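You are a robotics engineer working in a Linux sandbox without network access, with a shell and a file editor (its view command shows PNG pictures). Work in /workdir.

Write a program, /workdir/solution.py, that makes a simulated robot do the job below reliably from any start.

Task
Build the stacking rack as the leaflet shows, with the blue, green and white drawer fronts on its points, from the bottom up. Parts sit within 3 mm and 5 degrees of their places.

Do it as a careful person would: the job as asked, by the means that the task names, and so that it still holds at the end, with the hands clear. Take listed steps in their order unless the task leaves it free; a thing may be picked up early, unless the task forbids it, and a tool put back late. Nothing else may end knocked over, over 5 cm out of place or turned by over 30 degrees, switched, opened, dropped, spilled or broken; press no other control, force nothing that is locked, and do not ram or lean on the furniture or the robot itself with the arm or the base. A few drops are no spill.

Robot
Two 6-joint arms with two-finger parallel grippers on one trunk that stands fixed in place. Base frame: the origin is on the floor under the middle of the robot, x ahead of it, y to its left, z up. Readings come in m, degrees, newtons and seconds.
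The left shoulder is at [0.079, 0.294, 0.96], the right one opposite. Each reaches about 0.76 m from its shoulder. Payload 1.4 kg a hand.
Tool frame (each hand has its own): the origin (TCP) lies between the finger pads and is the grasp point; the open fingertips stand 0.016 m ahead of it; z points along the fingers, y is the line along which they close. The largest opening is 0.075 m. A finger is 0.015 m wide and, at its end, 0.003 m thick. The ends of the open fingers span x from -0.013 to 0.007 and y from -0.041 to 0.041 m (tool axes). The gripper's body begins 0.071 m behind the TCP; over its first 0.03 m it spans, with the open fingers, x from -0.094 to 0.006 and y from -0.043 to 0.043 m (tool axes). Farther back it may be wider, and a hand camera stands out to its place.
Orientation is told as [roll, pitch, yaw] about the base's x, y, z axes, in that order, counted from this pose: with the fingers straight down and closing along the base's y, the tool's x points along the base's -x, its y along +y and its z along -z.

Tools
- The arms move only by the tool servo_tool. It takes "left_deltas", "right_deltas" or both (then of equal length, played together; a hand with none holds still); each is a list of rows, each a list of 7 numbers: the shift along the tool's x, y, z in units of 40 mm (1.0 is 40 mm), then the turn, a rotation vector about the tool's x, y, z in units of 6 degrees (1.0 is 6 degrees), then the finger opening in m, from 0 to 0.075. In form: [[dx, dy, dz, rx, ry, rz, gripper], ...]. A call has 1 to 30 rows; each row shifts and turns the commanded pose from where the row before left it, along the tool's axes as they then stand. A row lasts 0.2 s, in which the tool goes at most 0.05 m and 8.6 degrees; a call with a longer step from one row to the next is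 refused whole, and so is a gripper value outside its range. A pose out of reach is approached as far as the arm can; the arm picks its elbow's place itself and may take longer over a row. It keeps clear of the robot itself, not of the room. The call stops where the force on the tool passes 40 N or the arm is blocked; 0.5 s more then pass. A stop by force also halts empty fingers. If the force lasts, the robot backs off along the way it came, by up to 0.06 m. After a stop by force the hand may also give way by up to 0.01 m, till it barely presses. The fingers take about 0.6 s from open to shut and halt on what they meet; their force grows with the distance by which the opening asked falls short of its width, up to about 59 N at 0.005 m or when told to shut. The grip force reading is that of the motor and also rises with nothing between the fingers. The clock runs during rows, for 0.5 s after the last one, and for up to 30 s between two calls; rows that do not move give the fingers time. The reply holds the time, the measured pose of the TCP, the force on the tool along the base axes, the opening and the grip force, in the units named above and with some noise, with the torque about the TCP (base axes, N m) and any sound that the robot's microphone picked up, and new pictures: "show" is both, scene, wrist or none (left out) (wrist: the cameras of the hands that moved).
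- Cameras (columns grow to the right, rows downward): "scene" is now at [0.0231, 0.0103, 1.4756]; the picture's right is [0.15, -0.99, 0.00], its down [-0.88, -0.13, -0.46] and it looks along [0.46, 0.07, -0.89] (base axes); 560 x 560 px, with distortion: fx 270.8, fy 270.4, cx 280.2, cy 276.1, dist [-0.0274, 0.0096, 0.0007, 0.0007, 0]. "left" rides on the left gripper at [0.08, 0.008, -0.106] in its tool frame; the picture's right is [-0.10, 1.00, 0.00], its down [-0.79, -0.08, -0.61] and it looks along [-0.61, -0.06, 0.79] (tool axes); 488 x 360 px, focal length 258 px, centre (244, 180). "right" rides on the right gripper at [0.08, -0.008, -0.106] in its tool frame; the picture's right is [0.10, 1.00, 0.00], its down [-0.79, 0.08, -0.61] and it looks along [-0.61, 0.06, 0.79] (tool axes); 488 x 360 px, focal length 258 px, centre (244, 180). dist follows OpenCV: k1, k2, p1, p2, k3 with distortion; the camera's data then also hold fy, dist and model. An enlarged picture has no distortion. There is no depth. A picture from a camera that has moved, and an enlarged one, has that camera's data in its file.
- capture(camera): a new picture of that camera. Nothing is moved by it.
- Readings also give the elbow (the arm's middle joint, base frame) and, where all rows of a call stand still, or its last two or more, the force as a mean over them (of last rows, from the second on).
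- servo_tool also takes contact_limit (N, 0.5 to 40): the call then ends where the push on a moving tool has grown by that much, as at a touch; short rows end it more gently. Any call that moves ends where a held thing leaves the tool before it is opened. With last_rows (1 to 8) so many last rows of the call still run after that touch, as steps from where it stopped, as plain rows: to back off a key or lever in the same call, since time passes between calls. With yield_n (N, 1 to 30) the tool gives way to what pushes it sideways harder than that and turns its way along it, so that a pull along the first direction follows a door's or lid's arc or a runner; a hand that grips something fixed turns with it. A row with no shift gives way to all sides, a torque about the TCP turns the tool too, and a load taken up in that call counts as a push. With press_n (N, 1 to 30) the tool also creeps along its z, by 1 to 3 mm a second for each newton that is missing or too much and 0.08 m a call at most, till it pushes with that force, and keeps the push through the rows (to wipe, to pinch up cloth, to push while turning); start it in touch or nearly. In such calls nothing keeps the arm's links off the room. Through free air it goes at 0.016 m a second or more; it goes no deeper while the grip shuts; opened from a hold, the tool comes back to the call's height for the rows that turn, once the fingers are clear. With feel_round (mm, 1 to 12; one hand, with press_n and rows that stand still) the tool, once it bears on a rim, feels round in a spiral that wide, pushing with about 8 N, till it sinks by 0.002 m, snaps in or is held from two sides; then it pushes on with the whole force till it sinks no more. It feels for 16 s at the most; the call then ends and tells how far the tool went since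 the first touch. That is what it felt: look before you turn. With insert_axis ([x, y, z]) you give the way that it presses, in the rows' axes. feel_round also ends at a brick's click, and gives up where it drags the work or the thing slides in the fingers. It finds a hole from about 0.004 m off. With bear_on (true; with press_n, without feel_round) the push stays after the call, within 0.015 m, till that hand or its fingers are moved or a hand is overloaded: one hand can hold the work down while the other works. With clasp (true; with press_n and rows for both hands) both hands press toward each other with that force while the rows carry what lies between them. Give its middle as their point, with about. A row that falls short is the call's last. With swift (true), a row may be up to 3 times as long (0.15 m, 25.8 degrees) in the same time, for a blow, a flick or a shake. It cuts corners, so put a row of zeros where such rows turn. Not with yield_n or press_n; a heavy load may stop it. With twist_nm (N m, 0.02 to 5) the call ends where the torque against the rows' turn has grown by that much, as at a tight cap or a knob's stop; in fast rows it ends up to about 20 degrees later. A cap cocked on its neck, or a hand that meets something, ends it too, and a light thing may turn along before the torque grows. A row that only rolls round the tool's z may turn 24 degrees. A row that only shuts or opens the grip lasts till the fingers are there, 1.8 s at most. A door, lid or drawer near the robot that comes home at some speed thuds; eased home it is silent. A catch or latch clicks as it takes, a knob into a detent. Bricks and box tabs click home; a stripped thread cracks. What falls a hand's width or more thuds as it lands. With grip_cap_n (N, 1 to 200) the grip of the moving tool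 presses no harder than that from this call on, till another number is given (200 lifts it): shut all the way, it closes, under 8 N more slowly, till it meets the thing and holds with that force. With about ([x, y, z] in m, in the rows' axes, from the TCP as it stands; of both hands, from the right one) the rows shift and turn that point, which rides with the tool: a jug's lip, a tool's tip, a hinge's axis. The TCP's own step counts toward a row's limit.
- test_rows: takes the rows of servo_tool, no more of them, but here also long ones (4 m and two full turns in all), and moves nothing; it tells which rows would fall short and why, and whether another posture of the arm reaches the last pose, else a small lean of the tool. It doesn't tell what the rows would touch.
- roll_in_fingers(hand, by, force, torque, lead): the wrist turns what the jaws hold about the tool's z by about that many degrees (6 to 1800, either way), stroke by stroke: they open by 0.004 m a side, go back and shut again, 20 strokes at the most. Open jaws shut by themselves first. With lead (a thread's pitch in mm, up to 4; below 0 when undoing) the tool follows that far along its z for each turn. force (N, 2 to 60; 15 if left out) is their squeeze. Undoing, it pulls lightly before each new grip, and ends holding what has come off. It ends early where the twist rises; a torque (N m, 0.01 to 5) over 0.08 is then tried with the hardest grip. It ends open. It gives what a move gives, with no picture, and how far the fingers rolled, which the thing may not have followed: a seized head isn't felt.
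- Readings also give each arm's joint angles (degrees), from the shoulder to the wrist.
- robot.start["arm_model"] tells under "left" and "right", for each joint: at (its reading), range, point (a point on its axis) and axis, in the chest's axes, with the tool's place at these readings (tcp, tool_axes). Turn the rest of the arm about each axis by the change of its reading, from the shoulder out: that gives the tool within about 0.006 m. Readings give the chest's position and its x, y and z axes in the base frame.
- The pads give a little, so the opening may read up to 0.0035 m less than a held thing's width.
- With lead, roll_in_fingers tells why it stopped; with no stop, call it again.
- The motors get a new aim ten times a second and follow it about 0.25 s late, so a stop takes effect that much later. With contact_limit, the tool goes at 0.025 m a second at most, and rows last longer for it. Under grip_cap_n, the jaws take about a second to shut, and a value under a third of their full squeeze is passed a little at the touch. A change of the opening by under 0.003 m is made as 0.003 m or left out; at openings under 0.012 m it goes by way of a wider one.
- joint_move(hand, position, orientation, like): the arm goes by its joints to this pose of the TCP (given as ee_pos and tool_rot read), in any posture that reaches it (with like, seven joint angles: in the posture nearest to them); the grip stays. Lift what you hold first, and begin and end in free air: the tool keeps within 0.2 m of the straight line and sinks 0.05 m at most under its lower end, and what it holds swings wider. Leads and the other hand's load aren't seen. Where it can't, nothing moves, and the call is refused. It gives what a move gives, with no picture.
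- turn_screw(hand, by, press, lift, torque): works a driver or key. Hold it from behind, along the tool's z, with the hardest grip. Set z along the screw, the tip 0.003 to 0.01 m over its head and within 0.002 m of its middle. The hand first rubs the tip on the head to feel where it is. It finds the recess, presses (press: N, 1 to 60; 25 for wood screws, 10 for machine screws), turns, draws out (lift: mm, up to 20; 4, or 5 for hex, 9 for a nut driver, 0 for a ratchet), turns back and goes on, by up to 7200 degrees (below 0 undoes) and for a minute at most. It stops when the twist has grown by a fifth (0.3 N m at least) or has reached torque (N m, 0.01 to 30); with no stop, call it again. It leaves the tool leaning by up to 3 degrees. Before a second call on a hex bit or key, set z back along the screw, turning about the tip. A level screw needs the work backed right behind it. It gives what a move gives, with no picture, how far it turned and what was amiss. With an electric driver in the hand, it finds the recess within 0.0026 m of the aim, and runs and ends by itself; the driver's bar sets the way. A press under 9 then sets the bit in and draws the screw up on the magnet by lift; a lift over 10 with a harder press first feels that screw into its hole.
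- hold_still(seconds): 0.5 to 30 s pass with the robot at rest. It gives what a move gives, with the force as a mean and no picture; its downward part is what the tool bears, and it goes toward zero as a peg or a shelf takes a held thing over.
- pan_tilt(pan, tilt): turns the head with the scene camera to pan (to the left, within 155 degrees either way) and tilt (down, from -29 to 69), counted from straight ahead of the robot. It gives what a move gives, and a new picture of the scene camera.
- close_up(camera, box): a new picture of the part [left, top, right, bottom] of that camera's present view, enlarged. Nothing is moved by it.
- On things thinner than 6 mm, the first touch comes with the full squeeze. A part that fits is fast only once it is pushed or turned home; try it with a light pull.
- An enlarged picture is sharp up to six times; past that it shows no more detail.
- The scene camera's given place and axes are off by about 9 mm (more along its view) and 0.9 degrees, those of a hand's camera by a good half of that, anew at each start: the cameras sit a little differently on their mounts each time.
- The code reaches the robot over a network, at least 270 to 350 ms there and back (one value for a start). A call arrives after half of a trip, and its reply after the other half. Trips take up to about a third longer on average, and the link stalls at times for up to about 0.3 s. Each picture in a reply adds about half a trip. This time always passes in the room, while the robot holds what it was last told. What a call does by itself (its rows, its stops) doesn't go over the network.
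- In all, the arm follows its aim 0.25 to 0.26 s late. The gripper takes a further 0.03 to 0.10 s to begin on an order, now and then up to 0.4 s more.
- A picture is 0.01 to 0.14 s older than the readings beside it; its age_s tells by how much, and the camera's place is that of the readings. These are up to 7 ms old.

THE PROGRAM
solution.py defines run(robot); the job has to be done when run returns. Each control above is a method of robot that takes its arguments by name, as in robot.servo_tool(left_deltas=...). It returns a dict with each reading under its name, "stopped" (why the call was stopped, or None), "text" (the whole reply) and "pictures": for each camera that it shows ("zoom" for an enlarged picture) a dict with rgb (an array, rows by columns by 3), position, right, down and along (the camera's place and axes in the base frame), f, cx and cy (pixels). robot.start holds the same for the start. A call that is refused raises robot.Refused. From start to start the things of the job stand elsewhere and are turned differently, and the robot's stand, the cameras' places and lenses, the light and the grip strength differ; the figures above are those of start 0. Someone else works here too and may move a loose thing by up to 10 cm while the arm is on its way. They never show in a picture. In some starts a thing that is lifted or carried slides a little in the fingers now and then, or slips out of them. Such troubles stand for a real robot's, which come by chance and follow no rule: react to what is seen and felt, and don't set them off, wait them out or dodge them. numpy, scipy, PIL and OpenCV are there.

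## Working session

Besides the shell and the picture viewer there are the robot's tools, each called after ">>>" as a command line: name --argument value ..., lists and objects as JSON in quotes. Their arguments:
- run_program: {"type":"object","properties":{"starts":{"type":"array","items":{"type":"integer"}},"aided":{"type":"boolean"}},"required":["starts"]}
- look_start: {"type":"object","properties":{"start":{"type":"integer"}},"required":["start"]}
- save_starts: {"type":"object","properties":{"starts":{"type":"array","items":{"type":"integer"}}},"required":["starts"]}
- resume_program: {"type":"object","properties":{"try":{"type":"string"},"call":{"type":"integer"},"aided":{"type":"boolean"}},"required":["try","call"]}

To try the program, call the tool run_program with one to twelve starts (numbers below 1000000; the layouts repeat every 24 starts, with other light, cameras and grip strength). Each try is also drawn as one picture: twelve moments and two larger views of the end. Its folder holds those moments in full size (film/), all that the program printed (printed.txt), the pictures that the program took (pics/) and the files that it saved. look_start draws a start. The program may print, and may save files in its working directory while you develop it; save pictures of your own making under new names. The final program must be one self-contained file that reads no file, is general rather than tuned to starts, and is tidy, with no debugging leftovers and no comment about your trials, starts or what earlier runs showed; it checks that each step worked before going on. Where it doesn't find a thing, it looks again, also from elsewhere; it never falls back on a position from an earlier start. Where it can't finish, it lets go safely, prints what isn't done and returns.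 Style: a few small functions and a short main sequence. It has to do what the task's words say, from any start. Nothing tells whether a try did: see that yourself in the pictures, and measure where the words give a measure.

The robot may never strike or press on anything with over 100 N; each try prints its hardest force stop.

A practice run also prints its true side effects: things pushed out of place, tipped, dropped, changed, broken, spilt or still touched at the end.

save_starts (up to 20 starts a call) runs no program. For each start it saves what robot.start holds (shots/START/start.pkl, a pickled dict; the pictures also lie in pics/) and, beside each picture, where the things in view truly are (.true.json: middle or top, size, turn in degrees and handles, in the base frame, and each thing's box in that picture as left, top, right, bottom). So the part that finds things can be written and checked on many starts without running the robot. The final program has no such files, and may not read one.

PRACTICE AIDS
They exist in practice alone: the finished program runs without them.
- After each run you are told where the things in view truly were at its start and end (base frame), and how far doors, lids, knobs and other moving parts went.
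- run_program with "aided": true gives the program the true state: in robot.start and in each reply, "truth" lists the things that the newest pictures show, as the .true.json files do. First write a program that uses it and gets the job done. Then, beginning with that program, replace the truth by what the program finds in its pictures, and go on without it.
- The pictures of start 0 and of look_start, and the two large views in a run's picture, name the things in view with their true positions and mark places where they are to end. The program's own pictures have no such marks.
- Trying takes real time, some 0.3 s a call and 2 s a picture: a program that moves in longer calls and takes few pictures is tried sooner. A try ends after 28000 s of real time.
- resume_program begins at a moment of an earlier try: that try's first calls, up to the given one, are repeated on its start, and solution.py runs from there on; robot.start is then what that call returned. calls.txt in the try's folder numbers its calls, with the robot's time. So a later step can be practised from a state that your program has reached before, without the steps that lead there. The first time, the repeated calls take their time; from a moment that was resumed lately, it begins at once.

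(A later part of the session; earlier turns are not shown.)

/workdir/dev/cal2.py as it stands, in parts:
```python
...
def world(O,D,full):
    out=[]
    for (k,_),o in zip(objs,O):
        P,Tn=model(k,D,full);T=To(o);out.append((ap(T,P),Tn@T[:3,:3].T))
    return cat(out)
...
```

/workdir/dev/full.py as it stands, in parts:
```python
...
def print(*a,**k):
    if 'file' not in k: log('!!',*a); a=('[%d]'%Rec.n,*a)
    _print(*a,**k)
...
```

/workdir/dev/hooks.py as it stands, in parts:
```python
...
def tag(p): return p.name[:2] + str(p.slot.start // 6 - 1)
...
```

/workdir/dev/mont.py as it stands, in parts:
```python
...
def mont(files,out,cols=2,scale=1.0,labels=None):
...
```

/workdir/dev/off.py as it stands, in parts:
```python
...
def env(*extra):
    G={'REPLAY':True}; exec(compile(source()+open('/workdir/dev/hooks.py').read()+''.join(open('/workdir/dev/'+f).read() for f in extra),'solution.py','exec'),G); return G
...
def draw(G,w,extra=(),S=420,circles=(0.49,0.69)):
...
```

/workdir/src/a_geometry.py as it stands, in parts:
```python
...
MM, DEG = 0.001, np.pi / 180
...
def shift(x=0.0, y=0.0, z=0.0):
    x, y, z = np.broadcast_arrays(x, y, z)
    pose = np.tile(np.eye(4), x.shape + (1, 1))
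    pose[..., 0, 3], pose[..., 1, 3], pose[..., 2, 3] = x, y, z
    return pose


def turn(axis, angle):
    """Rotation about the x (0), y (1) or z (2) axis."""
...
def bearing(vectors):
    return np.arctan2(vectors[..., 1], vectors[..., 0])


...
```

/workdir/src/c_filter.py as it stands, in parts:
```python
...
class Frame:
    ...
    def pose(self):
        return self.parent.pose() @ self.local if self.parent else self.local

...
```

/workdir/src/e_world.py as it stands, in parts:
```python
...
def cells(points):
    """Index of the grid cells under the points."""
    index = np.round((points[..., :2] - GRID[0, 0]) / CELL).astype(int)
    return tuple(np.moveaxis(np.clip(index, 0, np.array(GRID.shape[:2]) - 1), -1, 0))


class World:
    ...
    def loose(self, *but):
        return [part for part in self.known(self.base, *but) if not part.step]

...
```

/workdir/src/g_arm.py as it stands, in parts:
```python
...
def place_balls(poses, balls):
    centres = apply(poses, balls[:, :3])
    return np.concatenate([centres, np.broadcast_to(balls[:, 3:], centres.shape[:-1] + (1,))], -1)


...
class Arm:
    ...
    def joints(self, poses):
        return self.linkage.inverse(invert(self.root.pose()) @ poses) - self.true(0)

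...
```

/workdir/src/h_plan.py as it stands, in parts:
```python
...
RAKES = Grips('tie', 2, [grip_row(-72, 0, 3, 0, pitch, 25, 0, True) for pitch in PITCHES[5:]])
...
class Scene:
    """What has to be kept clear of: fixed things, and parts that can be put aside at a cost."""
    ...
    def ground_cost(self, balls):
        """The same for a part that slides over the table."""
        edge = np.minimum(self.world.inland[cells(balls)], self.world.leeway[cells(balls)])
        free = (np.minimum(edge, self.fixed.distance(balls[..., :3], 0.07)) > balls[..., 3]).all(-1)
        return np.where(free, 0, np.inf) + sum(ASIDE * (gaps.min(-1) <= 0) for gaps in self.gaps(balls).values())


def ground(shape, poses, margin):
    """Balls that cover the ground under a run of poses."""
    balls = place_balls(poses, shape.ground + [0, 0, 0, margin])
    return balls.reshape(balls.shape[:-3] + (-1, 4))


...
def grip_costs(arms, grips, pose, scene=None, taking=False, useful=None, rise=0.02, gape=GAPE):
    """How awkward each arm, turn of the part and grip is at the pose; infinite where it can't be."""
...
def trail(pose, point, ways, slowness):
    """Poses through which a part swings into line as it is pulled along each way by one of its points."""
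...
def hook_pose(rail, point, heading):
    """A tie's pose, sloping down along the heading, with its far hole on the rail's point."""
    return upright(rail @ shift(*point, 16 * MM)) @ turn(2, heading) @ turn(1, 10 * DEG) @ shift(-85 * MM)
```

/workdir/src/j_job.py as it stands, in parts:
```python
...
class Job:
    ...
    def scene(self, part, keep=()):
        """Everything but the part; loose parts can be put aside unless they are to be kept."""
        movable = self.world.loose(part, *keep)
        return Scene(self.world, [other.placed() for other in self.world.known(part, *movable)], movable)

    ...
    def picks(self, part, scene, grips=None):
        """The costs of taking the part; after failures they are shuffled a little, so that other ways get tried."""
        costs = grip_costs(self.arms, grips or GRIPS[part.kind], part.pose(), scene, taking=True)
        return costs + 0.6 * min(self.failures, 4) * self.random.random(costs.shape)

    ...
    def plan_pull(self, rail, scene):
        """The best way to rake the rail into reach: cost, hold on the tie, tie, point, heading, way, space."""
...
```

View /workdir/v/a.png

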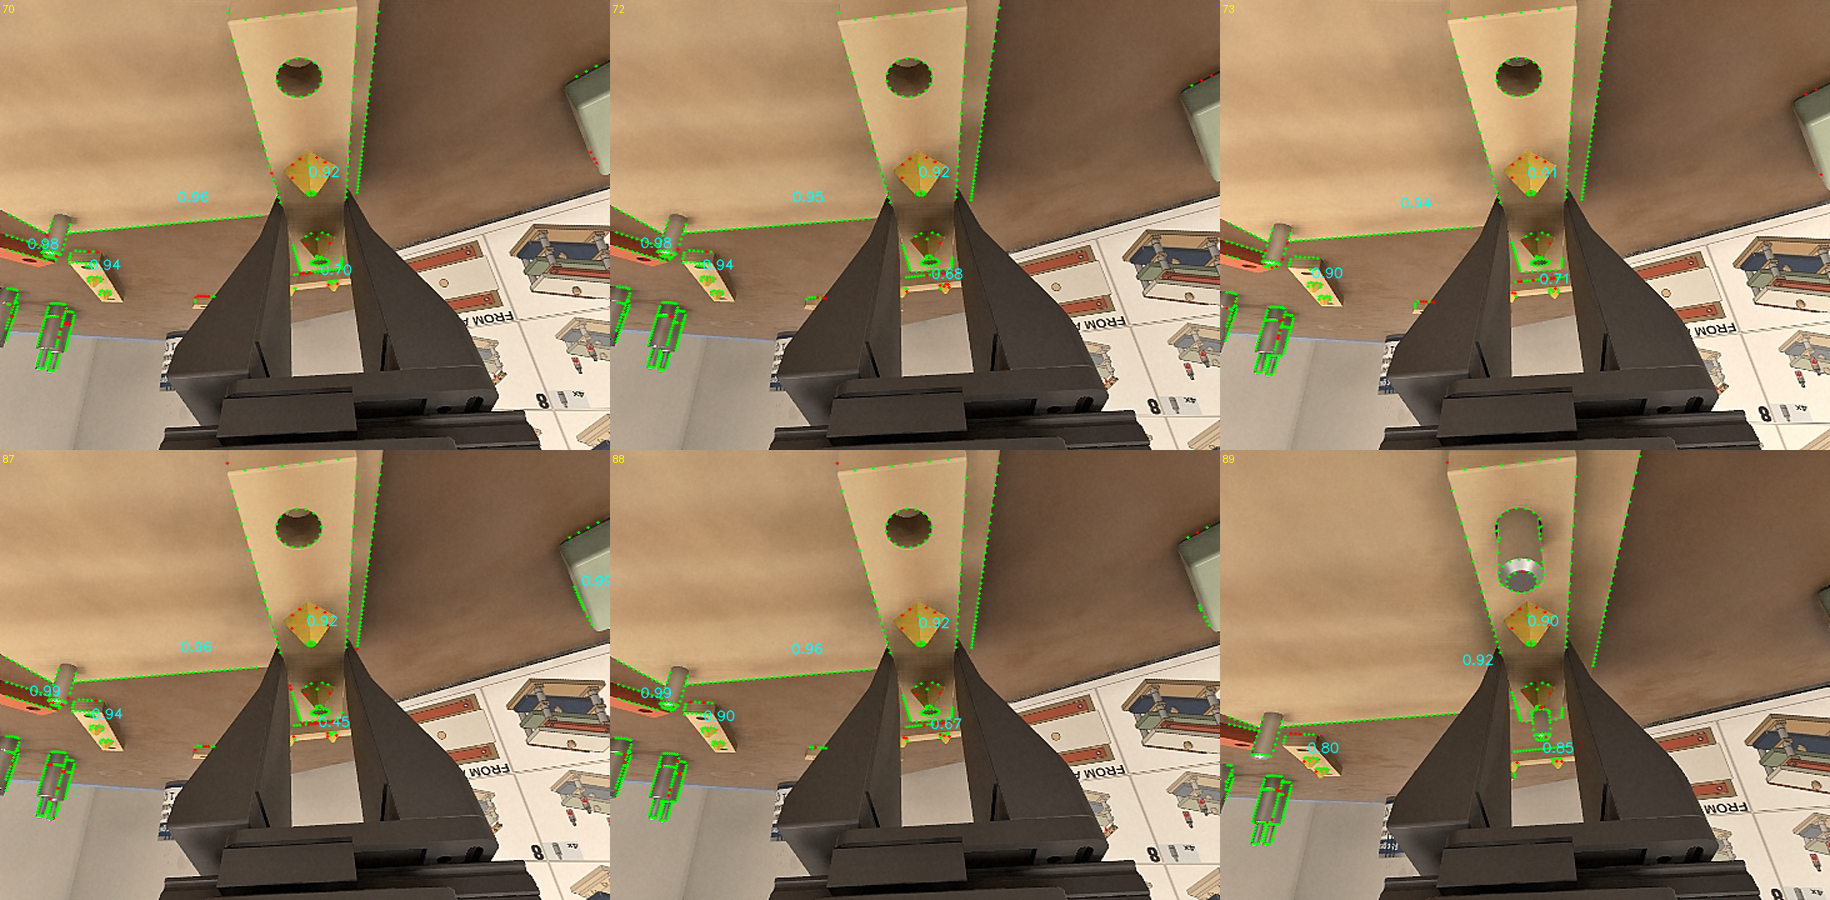

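```bash
cd /workdir/dev; cat > lg.sh <<'E'
#!/bin/bash
# lg.sh RUN from to [width]: compact log
awk -F'[][]' -v a=$2 -v b=$3 '$2>=a && $2<=b' /workdir/runs/$1/dev.log | sed 's/inhand/ih/; s/  */ /g' | cut -c1-${4:-150}
E
cat > mf.sh <<'E'
#!/bin/bash
# mf.sh RUN from to: misfits only
awk -F'[][]' -v a=$2 -v b=$3 '$2>=a && $2<=b' /workdir/runs/$1/dev.log | grep -v " see " | sed 's/  */ /g; s/ misfit //' | cut -c1-110 | tr '\n' ' '; echo
E
chmod +x lg.sh mf.sh; ./mf.sh 019_start130 287 345; ./mf.sh 019_start123 206 266; ./mf.sh 019_start128 20 60;  ./mf.sh 019_start126 63 95; ./mf.sh 019_start126 170 200; SC=1.25 COLS=3 SHOW="296 298 299 303 307 343" python3 replay.py 019_start130 >/dev/null 2>&1
```

```text
[287] >> clasp right po19 cost 0.0 skew 0 pitch 26 at [ 0.51 -0.2 0.74] grip [ 0. 0. 52.] head 45 t=793 [292] >> put po19 [0.43 0.06 0.84] t=809 [294]2.1 19.9 [295]1.7 17.5 [296]1.0 19.8 [297]4.7 15.9 [300]1.5 26.8 [301]0.6 18.1 [302]0.6 22.2 [303]5.2 16.1 [306]0.6 20.4 [307]7.2 16.3 [310]1.2 22.5 [311]1.2 15.9 [314]1.0 23.8 [315]4.4 16.0 [318]0.9 22.1 [319]4.2 16.2 [320] !! Trouble: the post does not go home. [322] >> put po19 [ 0.34 -0.01 0.74] t=890 [324]1.4 12.5 [325]1.3 0.7 [325] >> release width 21.1 t=901 [327] == survey done 11 [335] == fit done 11 [335] >> clasp left po19 cost 0.0 skew 0 pitch 18 at [ 0.34 -0.01 0.74] grip [ 0. 0. 52.] head 75 t=0 [341] >> put po19 [0.43 0.06 0.84] t=935 [343]1.3 17.5 [344]0.8 24.2 [345]0.5 1.3 [345] >> release width 20.7 t=948 
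[206] FRONT head bl1 [0.1 1.6] true [0. 2.2] [206] offs ra7 [-0. 0.1 -0. ] ra9 [-0.1 -0. -0.1] True [206] == rescue done 9 [206] == fit done 9 [206] >> clasp left gr2 cost 2.1 skew 0 pitch 54 at [0.62 0.67 0.74] grip [ 0. 0. 37.] head -75 t=0 [212] >> put gr2 [0.45 0.34 0.85] t=552 [214]2.5 6.7 [215]0.5 7.3 [216]4.4 1.5 [219]1.1 7.3 [220]3.9 1.5 [223]0.7 7.4 [224]7.4 0.9 [227]0.6 8.0 [228]2.8 1.4 [231]0.9 5.5 [232]4.6 0.9 [235]2.1 7.5 [236]0.3 7.9 [237]4.3 1.4 [238] !! Trouble: the green front does not go home. [240] >> put gr2 [ 0.41 -0.07 0.74] t=619 [242]1.2 13.8 [243]1.5 0.3 [243] >> release width 21.1 t=631 [245] == survey done 9 [253] == fit done 9 [253] >> clasp left gr2 cost 0.1 skew 0 pitch 10 at [ 0.4 -0.07 0.74] grip [ 0. 0. 39.] head -60 t=0 [260] >> put gr2 [0.45 0.34 0.85] t=669 [262]1.9 8.1 [263]1.1 5.8 [264]0.8 0.8 [264] >> release width 21.1 t=682 [266]0.8 0.1 [266] == fit done 10 [266] == inspect done 10 [266] FRONT wrist gr2 [-0.2 -0.8] true [-0.9 -0.4] [266] == survey done 10 
[20] == move_base done 0 [20] >> clasp left ra7 cost 0.5 skew 0 pitch 26 at [0.52 0.16 0.73] grip [-1. 0. 20.] head -0 t=70 [26] >> put ra7 [0.38 0.69 0.73] t=88 [29]1.2 12.8 [30]4.4 7.6 [33]0.8 12.7 [34]4.3 7.6 [37]0.9 11.9 [38]6.7 7.6 [41]0.9 12.1 [42]2.8 7.6 [45]2.5 13.0 [46]3.8 7.5 [49]1.6 11.7 [50]4.8 7.6 [51] !! Trouble: the rail does not go home. [53] >> put ra7 [0.37 0.69 0.73] t=156 [55]1.2 12.1 [56]1.9 5.2 [56] >> release width 24.9 t=164 [58] == survey done 0 
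[63] == move_base done 0 [63] == fit done 0 [63] >> clasp left ra10 cost 0.3 skew 0 pitch 26 at [ 0.45 -0.02 0.74] grip [-1. 0. 20.] head -0 t=0 [70] >> put ra10 [0.56 0.1 0.76] t=179 [72]1.0 29.2 [73]0.2 34.8 [74]2.8 27.9 [77]2.3 36.7 [78]1.4 36.5 [79]4.3 27.7 [82]8.3 41.7 [83]0.9 35.8 [84]4.2 28.0 [87]7.6 45.4 [88]1.0 31.9 [89]2.8 28.1 [92]1.1 34.4 [93]0.4 0.4 [93] >> release width 24.8 t=248 [95]0.6 0.3 [95] == fit done 1 [95] >> clasp left ra11 cost 0.3 skew 0 pitch 18 at [0.36 0.01 0.74] grip [ 1. 0. 20.] head -0 t=253 
[170] >> clasp right po16 cost 0.1 skew 0 pitch 34 at [ 0.53 -0.2 0.74] grip [ 0. 0. 52.] head 30 t=452 [175] >> put po16 [0.5 0.07 0.77] t=468 [177]2.4 23.4 [178]0.4 21.2 [179]0.4 14.0 [182]0.5 21.4 [183]0.3 14.7 [186]2.1 19.6 [187]1.7 19.3 [188]1.0 22.5 [189]7.3 16.6 [192]2.6 23.0 [193]1.7 22.3 [194]1.6 18.1 [195]2.0 25.6 [196]0.8 22.4 [197]2.0 1.0 [197] >> release width 20.7 t=530 [199]1.2 0.6 [199] == fit done 5 
```

View /workdir/v/a.png

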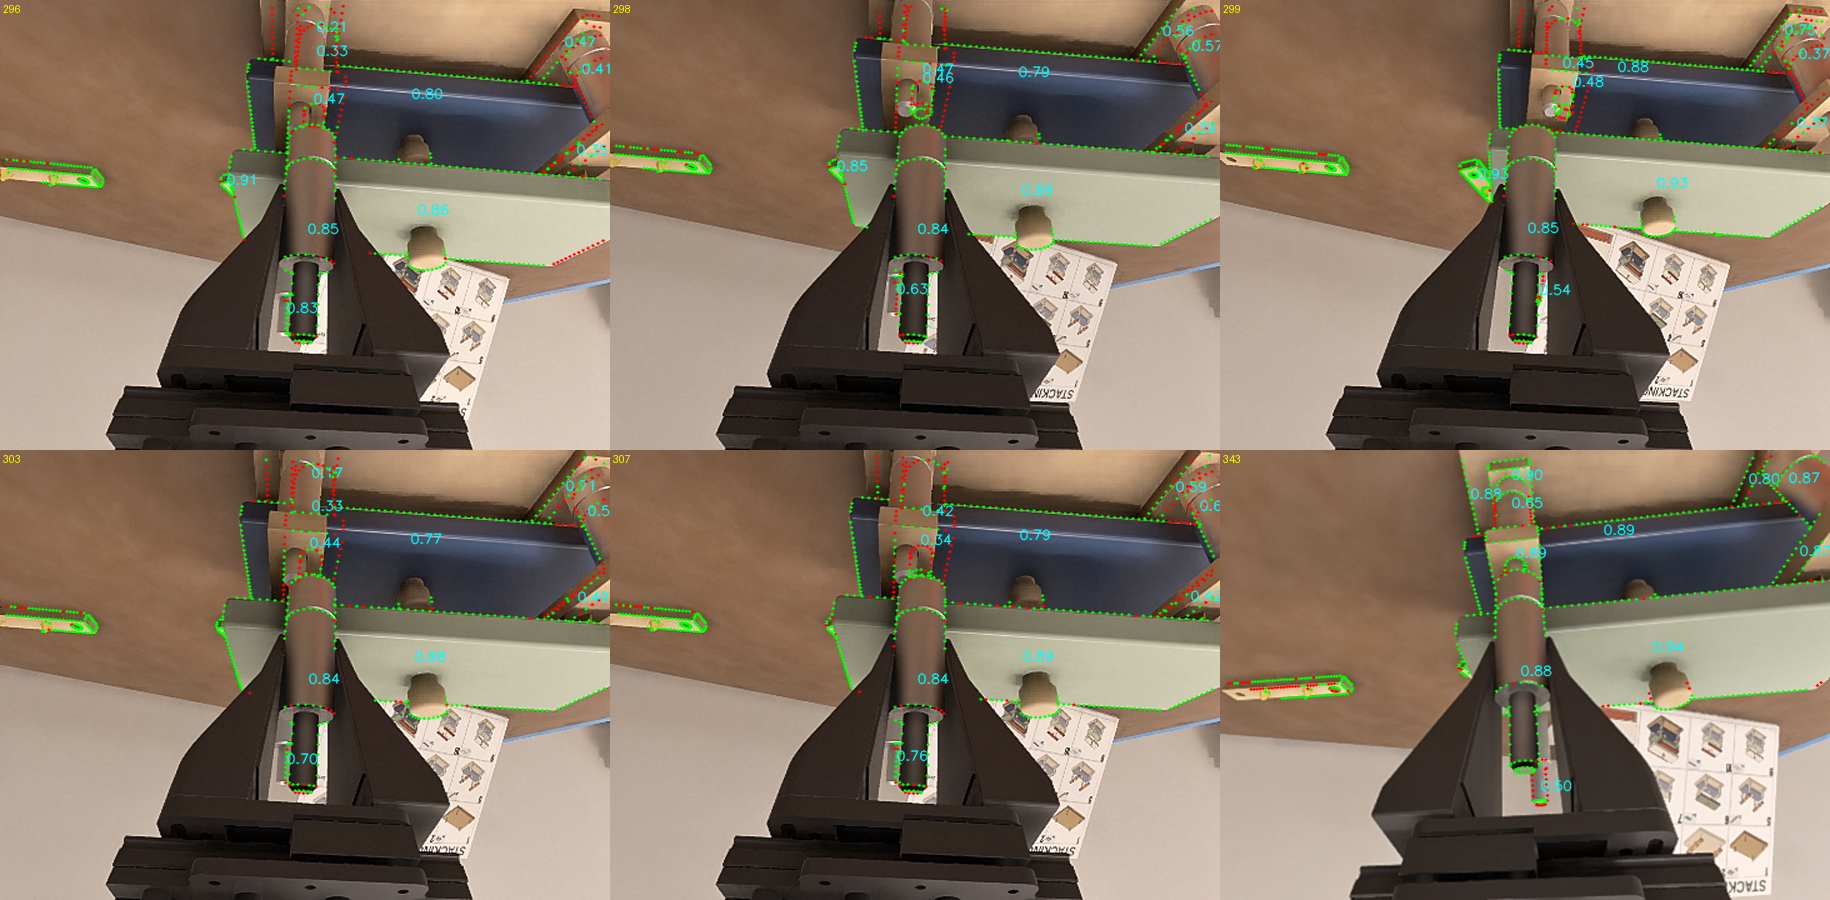

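```bash
cd /workdir/dev; ./lg.sh 019_start130 287 297 190; python3 tq.py 019_start130 289 292 293 294; cat pre.py; python3 pre.py 019_start130 293 294 >/dev/null
```

```text
[287] >> clasp right po19 cost 0.0 skew 0 pitch 26 at [ 0.51 -0.2 0.74] grip [ 0. 0. 52.] head 45 t=793
[288] see cam1.4mm/0.37 ra6:0.89 ra10:0.92 ba0:0.87 gr2:0.77 po13:0.88 ra7:0.81 bl1:0.89 po12:0.75 po16:0.83 po14:0.89 *po19:0.88
[289] see cam0.5mm/0.23 ra6:0.84 po13:0.89 ra10:0.93 gr2:0.83 ba0:0.89 ra7:0.81 bl1:0.88 po12:0.46 po14:0.36 *po19:0.85
[292] see cam0.7mm/0.13 ra6:0.90 gr2:0.77 po13:0.87 ra10:0.68 ba0:0.88 bl1:0.89 ra7:0.90 po12:0.62 po16:0.92 po14:0.98 *po19:0.85 ih [ 1.2 1.2 0.6 0.6 -0.2 -0.1]
[292] >> put po19 [0.43 0.06 0.84] t=809
[293] see cam1.7mm/0.14 gr2:0.77 ra11:0.84 bl1:0.83 po12:0.46 ra7:0.44 po18:0.46 ra8:0.57 ra9:0.31 po16:0.59 *po19:0.85 ih [-0. -0. 0.2 -0. -0. 0. ]
[294] see cam2.1mm/0.30 gr2:0.82 bl1:0.72 ra11:0.49 po12:0.23 ra7:0.45 ra8:0.56 po18:0.34 ra9:0.36 ra10:0.34 po16:0.46 *po19:0.85 ih [-0.1 -0. 0.1 0. -0. 0. ]
[294] misfit 2.1 19.9
[295] see cam0.5mm/0.13 gr2:0.82 bl1:0.77 ra7:0.52 po12:0.35 ra8:0.44 po18:0.41 ra9:0.44 ra11:0.77 ra10:0.23 po16:0.72 *po19:0.83 ih [ 0. -0. 0.1 0. -0. 0. ]
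[295] misfit 1.7 17.5
[296] see cam0.4mm/0.08 gr2:0.86 bl1:0.80 ra7:0.47 po12:0.33 ra8:0.47 po18:0.41 ra11:0.91 ra9:0.35 ra10:0.21 po16:0.83 *po19:0.85 ih [-0. 0. 0. 0. 0. 0.]
[296] misfit 1.0 19.8
[297] see cam1.1mm/0.18 gr2:0.89 bl1:0.74 ra7:0.44 po12:0.32 po18:0.65 ra8:0.56 ra9:0.44 po16:0.56 ra10:0.21 *po19:0.82 ih [ 0. 0.1 0.1 0. -0. 0. ]
[297] misfit 4.7 15.9
130 289 r 10 aim [ 11.   36.8  97.4  18.8 -15.4 -27.6] q-aim [ 0.2  0.  -0.2 -0.   0.   0.1] tau [ 0.  -0.2 -0.4 -0.2 -0.  -0. ] err 2 0.2
130 292 r 9 aim [ 11.   34.8  95.6  22.5 -15.5 -27.6] q-aim [0.2 0.9 0.2 0.  0.1 0.2] tau [ 0.3  0.9  0.7  0.2 -0.1  0. ] err 9 1.2
130 293 r 13 aim [45.1 36.2 65.5 49.6  8.2 23.2] q-aim [ 0.1  0.1  0.4 -0.  -0.3 -0.2] tau [-0.1  0.5  0.8  0.6  0.  -0. ] err 4 0.7
130 294 r 10 aim [46.8 41.9 62.5 47.   8.8 24.8] q-aim [ 0.   0.3  0.  -0.  -0.2  0.1] tau [-0.   0.2  0.1 -0.   0.   0. ] err 3 0.4
"""pre.py RUN calls... : overlay before and after the update"""
from replay import *
run=sys.argv[1]; show=list(map(int,sys.argv[2:])); os.environ['UPTO']=str(max(show)); ims=[];lab=[]
d=glob.glob(f'/workdir/runs/{run}')[0]
src=open(d+'/solution.py').read()+'''
_o2=World.observe
def _o3(self,view,balls=NO_BALLS,doubts=(),limit=.5):
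    PRE(self,view,balls); o=_o2(self,view,balls,doubts,limit); POST(self,view,balls,o); return o
World.observe=_o3
_reg=World.register
def _r(self,view,o):
    b=view.camera.pose(); _reg(self,view,o)
    if Rec.n in SHOW: print('register moved',(to_step(invert(b)@view.camera.pose())/[MM,MM,MM,DEG,DEG,DEG]).round(2))
World.register=_r
'''
G={'REPLAY':True}; exec(compile(src,'s','exec'),G); G['log']=lambda *a:None; G['SHOW']=show; sc=float(os.environ.get('SC',1.3))
def pre(w,v,b):
    if G['Rec'].n in show:
        ims.append(overlay(G,w,v,b,sc));lab.append(f"{G['Rec'].n} pre"); c=w.relation(v,w.base)[1]; print(G['Rec'].n,'sig',(np.sqrt(np.diag(c))/[.001,.001,.001,.01745,.01745,.01745]).round(2))
def post(w,v,b,o):
    if G['Rec'].n in show: ims.append(overlay(G,w,v,b,sc,o));lab.append(G['Rec'].n)
G['PRE']=pre;G['POST']=post; G['_print']=lambda *a,**k:None
try: G['run'](Fake(d))
except End: pass
mont(ims,'/workdir/v/a.png',int(os.environ.get('COLS',4)),1,lab)
```

View /workdir/v/a.png

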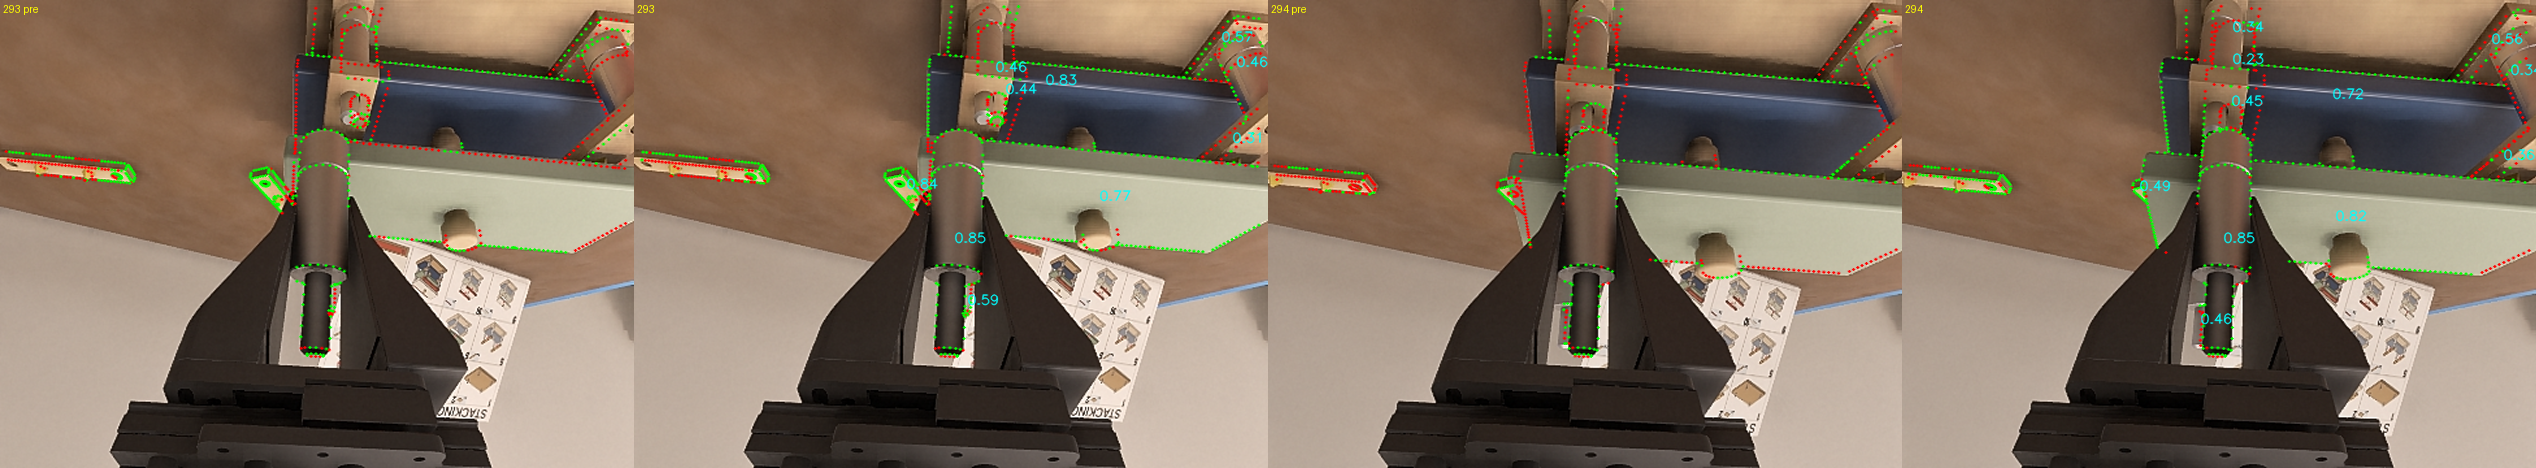

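```bash
cd /workdir/dev; cat off.py fake.py relayout.py; ls /workdir/runs/019_start122/snap | tr '\n' ' '
```

```text
from lib import *
import numpy as np, cv2
def env(*extra):
    G={'REPLAY':True}; exec(compile(source()+open('/workdir/dev/hooks.py').read()+''.join(open('/workdir/dev/'+f).read() for f in extra),'solution.py','exec'),G); return G
def layout(G,i):
    job=G['restore'](f'/workdir/lay/{i}.pkl'); job.groups=G['leaflet'](); job.steps=list(dict.fromkeys(sum(job.groups,[]))); return job
COL={'base':(200,170,110),'blue front':(40,70,160),'green front':(90,160,100),'white front':(170,170,170),'tie':(220,50,40),'rail':(220,140,0),'post':(60,60,60)}
def draw(G,w,extra=(),S=420,circles=(0.49,0.69)):
    H,W=int(0.9*S),int(1.55*S); f=lambda p:np.c_[(0.9-p[...,1]).ravel()*S,(1.0-p[...,0]).ravel()*S].round().astype(np.int32)
    v,u=np.mgrid[:H,:W]; c=G['cells'](np.dstack([1.0-v/S,0.9-u/S])); im=np.full((H,W,3),215,np.uint8); im[w.inland[c]>0]=255; im[w.leeway[c]<=0]=(150,120,200)
    for y in(-.3,.3):
        for r in circles: cv2.circle(im,tuple(f(np.array([[.06,y]]))[0].tolist()),int(r*S),(150,200,255) if y>0 else (255,190,190),1,cv2.LINE_AA)
    for p,T,fill in [(p,p.pose(),1) for p in w.known()]+[(p,T,0) for p,T in extra]:
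        s=p.shape.solids[0]; hx,hy=s[3]+s[6],s[4]+s[6]; P=f(G['apply'](T,np.array([[hx,hy,s[2]],[-hx,hy,s[2]],[-hx,-hy,s[2]],[hx,-hy,s[2]]])))
        if fill: cv2.fillPoly(im,[P],COL[p.name],cv2.LINE_AA); cv2.putText(im,str(p.slot.start//6-1),tuple((P.mean(0)+[4,-4]).astype(int).tolist()),0,0.35,(0,0,0),1,cv2.LINE_AA)
        else: cv2.polylines(im,[P],True,COL[p.name],1,cv2.LINE_AA)
    return im
if __name__=='__main__':
    G=env(); mont([draw(G,layout(G,i).world) for i in range(12)],'/workdir/v/a.png',3,1,list(range(12)))
class _All(dict):
    def get(s,k,d=None): return 1.0
EVENTS=[];NCALL=[0]
def _drive(self,path,opening=None,rest=1,show=False):
    NCALL[0]+=1
    if len(path): self.q=self.allowed(np.array(path[-1]),0.3*DEG)
    if opening is not None: self.opening=opening; self.width=opening if opening>0 else getattr(self,'want',0)
    return {}
check_hold=lambda *a:None
Arm.drive=_drive; Arm.look=lambda *a,**k:_All()
def _hover(self,goal,learning): return self.drive([self.joints(goal)])
Arm.hover=_hover
Job.survey=lambda self:None
def _wrap(name,text):
    f=globals()[name]
    def g(*a,**k):
        EVENTS.append(text(*a,**k)); return f(*a,**k)
    globals()[name]=g
def _t(hold,part):
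    hold.arm.want=hold.width; return '%s:%s(%.1f%s)'%(hold.arm.side[0].upper(),tag(part),hold.cost,'s'*int(hold.span>hold.width))
_wrap('clasp',_t); _wrap('set_down',lambda arm,spot:'>table'); _wrap('pull',lambda arm,rail,p,h,way:'>PULL %s %.2f'%(tag(rail),norm(way)))
_wrap('drag',lambda hold,part,P:(lambda goal:'DRAG %.2f %d'%(norm((goal-part.pose())[:3,3]),(bearing(goal[:,0])-bearing(part.pose()[:,0]))/DEG))(P[-1]))
def _survey(self,latest=()):
    for p in self.world.parts: p.misses=0
Job.survey=_survey
"""rebuilds the layouts from the recorded surveys with the present code"""
from replay import *
src=source()+open('/workdir/dev/hooks.py').read()+'''
def run(robot):
    robot=Rec(robot); job=Job(robot); w=job.world; global JOB; JOB=job
    robot.servo_tool(left_deltas=0,show='none') ; robot.servo_tool(right_deltas=0,show='none')
    job.park=job.seek=lambda *a:None; SIGHTS.clear(); job.prepare(); del job.park, job.seek
    rep=robot._r
    while rep.n+1<len(rep.calls):
        rep.n+=1; r=rep.get(rep.n); arm=job.arms['right_deltas' in rep.calls[rep.n][1]]; arm.sense(r)
        if r.get('pictures'): arm.look(r,limit=0.7)
'''
os.makedirs('/workdir/lay',exist_ok=True)
for i in map(int,sys.argv[1:]):
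    G=replay(f'014_start{72+i}',src,quiet=True); job=G['JOB']
    print(i,[p.name for p in job.world.parts if not p.found],[(G['tag'](p),p.misses) for p in job.world.parts if p.misses],job.world.table.pose()[2,3].round(4))
    with open(f'/workdir/lay/{i}.pkl','wb') as f: G['_P'](f).dump(job)
0020.pkl 0031.pkl 0041.pkl 0073.pkl 0086.pkl 0098.pkl 0105.pkl 0115.pkl 0122.pkl 0135.pkl 0148.pkl 0160.pkl 0173.pkl 0180.pkl 0194.pkl 0206.pkl 0213.pkl 0230.pkl 0237.pkl 0252.pkl 0266.pkl 0285.pkl 0301.pkl 0308.pkl 0327.pkl 0333.pkl 0339.pkl 0345.pkl 0351.pkl 0357.pkl 0363.pkl 0369.pkl 0375.pkl 0381.pkl 
```

View /workdir/runs/019_start122/film/11_1010s.png

```text
The path /workdir/runs/019_start122/film/11_1010s.png does not exist. Please provide a valid path.
```

```bash
cd /workdir/dev; cat > st.py <<'E'
"""st.py RUN snaps... : top-view maps"""
from off import *
G=env(); run=sys.argv[1]
mont([draw(G,G['restore'](f'/workdir/runs/{run}/snap/{int(n):04d}.pkl').world,S=520) for n in sys.argv[2:]],'/workdir/v/a.png',2,1,sys.argv[2:])
E
python3 st.py 019_start122 105 327; python3 - <<'E'
from off import *
G=env(); job=G['restore']('/workdir/runs/019_start122/snap/0327.pkl'); globals().update({k:G[k] for k in('Scene','GRIPS','RAKES','grip_costs','tag')})
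for p in job.world.loose():
    print(tag(p),p.pose()[:3,3].round(3),job.picks(p,job.scene(p)).min().round(2), job.picks(p,job.scene(p),RAKES).min().round(2) if p.kind=='tie' else '')
    if p.kind=='rail': print(job.plan_pull(p,job.scene(p))[:1],job.plan_pull(p,Scene(job.world,[]))[:1])
E
```

```text
wh3 [0.34 0.53 0.74] 0.15 
ti4 [0.39 0.07 0.74] 0.35 0.2
ti5 [0.31 0.24 0.74] 0.2 0.36
ra7 [0.71 0.04 0.74] inf 
(np.float64(1.3053750198700413),) (np.float64(1.5796444694345309),)
ra9 [0.7  0.33 0.74] inf 
(inf,) (inf,)
```

View /workdir/v/a.png

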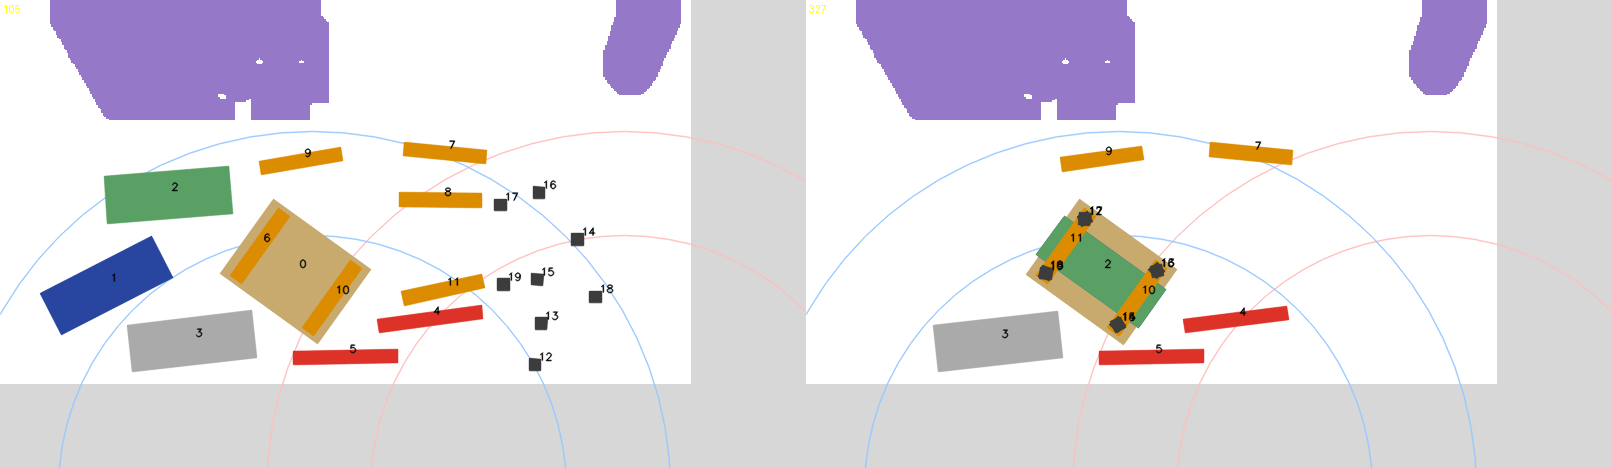

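```bash
cd /workdir/dev; python3 - <<'E'
from off import *
G=env(); job=G['restore']('/workdir/runs/019_start122/snap/0327.pkl'); globals().update({k:G[k] for k in('Scene','GRIPS','RAKES','grip_costs','tag','hook_pose','trail','ground','shift','turn','bearing','DEG','MM','cells','place_balls')})
w=job.world; rail=[p for p in w.loose() if tag(p)=='ra9'][0]; arm=job.arms[0]; sc=Scene(w,[])
print(rail.pose().round(3))
for px in(-.0285,.0285):
    point=np.array([px,0]); out=(rail.pose()@shift(*point))[:2,3]-arm.linkage.hub[:2]
    for aside in(-60,0,60):
        way=-0.1*turn(2,bearing(out)+aside*DEG)[:3,0]
        poses=np.array([trail(rail.pose(),point,way,s)[2::2] for s in(.11,.3)]); sw=ground(rail.shape,poses.reshape(-1,4,4),10*MM)
        ties=shift(*np.outer(way,np.linspace(0,1,5)))@hook_pose(rail.pose(),point,bearing(out))
        c=grip_costs(job.arms,RAKES,ties,sc)[:,0,0]
        print(px,aside,sc.ground_cost(sw),w.leeway[cells(sw)].min(),c.max(0).round(1), (arm.joints(ties[[0,-1]]@RAKES.poses[1])/DEG).round())
E
```

```text
[[-0.14 -0.99 -0.    0.7 ]
 [ 0.99 -0.14  0.    0.33]
 [-0.   -0.    1.    0.74]
 [ 0.    0.    0.    1.  ]]
-0.0285 -60 0.0 0.081 [0. 0. 0. 0. 0. 0.] [[ 1. 51. 71. 42.  2. -1.]
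 [12. 42. 88. 35.  5.  9.]]
-0.0285 0 0.0 0.087 [0. 0. 0. 0. 0. 0.] [[  1.  51.  71.  42.   2.  -1.]
 [  1.  31. 107.  26.   2.  -1.]]
-0.0285 60 0.0 0.084 [0. 0. 0. 0. 0. 0.] [[  1.  51.  71.  42.   2.  -1.]
 [-10.  42.  88.  35.  -1. -12.]]
0.0285 -60 0.0 0.07554419 [0. 0. 0. 0. 0. 0.] [[ 6. 50. 74. 41.  2. -1.]
 [18. 41. 89. 34.  5. 10.]]
0.0285 0 0.0 0.076697685 [0. 0. 0. 0. 0. 0.] [[  6.  50.  74.  41.   2.  -1.]
 [  6.  30. 109.  26.   2.  -1.]]
0.0285 60 0.0 0.078497685 [0. 0. 0. 0. 0. 0.] [[  6.  50.  74.  41.   2.  -1.]
 [ -5.  41.  90.  34.  -1. -12.]]
```

```bash
cd /workdir/dev; python3 - <<'E'
from off import *
G=env(); job=G['restore']('/workdir/runs/019_start122/snap/0327.pkl'); globals().update({k:G[k] for k in('Scene','GRIPS','RAKES','grip_costs','tag','hook_pose','trail','ground','shift','turn','bearing','DEG','MM','cells','place_balls')})
w=job.world; rail=[p for p in w.loose() if tag(p)=='ra9'][0]; arm=job.arms[0]; sc=Scene(w,[])
print(job.plan_pull(rail,sc)[:1])
point=np.array([.0285,0]); out=(rail.pose()@shift(*point))[:2,3]-arm.linkage.hub[:2]; way=-0.1*turn(2,bearing(out))[:3,0]
ties=shift(*np.outer(way,np.linspace(0,1,5)))@hook_pose(rail.pose(),point,bearing(out)); print(ties[:,:3,3])
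print(shift(*np.outer(way,np.linspace(0,1,5))).shape, grip_costs(job.arms,RAKES,ties,sc)[:,0,0].round(2))
held=place_balls(ties,G['SHAPES']['tie'].ground+[0,0,0,.003]).reshape(-1,4); print(sc.ground_cost(held), w.leeway[cells(held)].min(), w.inland[cells(held)].min())
for tie in w.loose():
    if tie.kind=='tie': print(job.picks(tie,job.scene(tie,[rail]),RAKES).round(1))
E
```

```text
(inf,)
[[0.61 0.35 0.77]
 [0.58 0.35 0.77]
 [0.56 0.35 0.77]
 [0.53 0.35 0.77]
 [0.51 0.34 0.77]]
(5, 4, 4) [[0.02 0.   0.   0.   0.   0.  ]
 [0.01 0.   0.   0.   0.   0.  ]
 [0.   0.   0.   0.   0.   0.  ]
 [0.   0.   0.   0.   0.   0.  ]
 [0.   0.   0.   0.   0.   0.01]]
0.0 0.078 0.165
[[[inf inf inf inf inf inf]
  [inf inf inf inf inf inf]]

 [[0.5 0.2 0.3 0.8 0.6 inf]
  [inf inf inf inf inf inf]]]
[[[inf inf inf inf inf inf]
  [inf inf inf inf inf inf]]

 [[0.4 0.4 0.5 0.9 1.1 inf]
  [inf inf inf inf inf inf]]]
```

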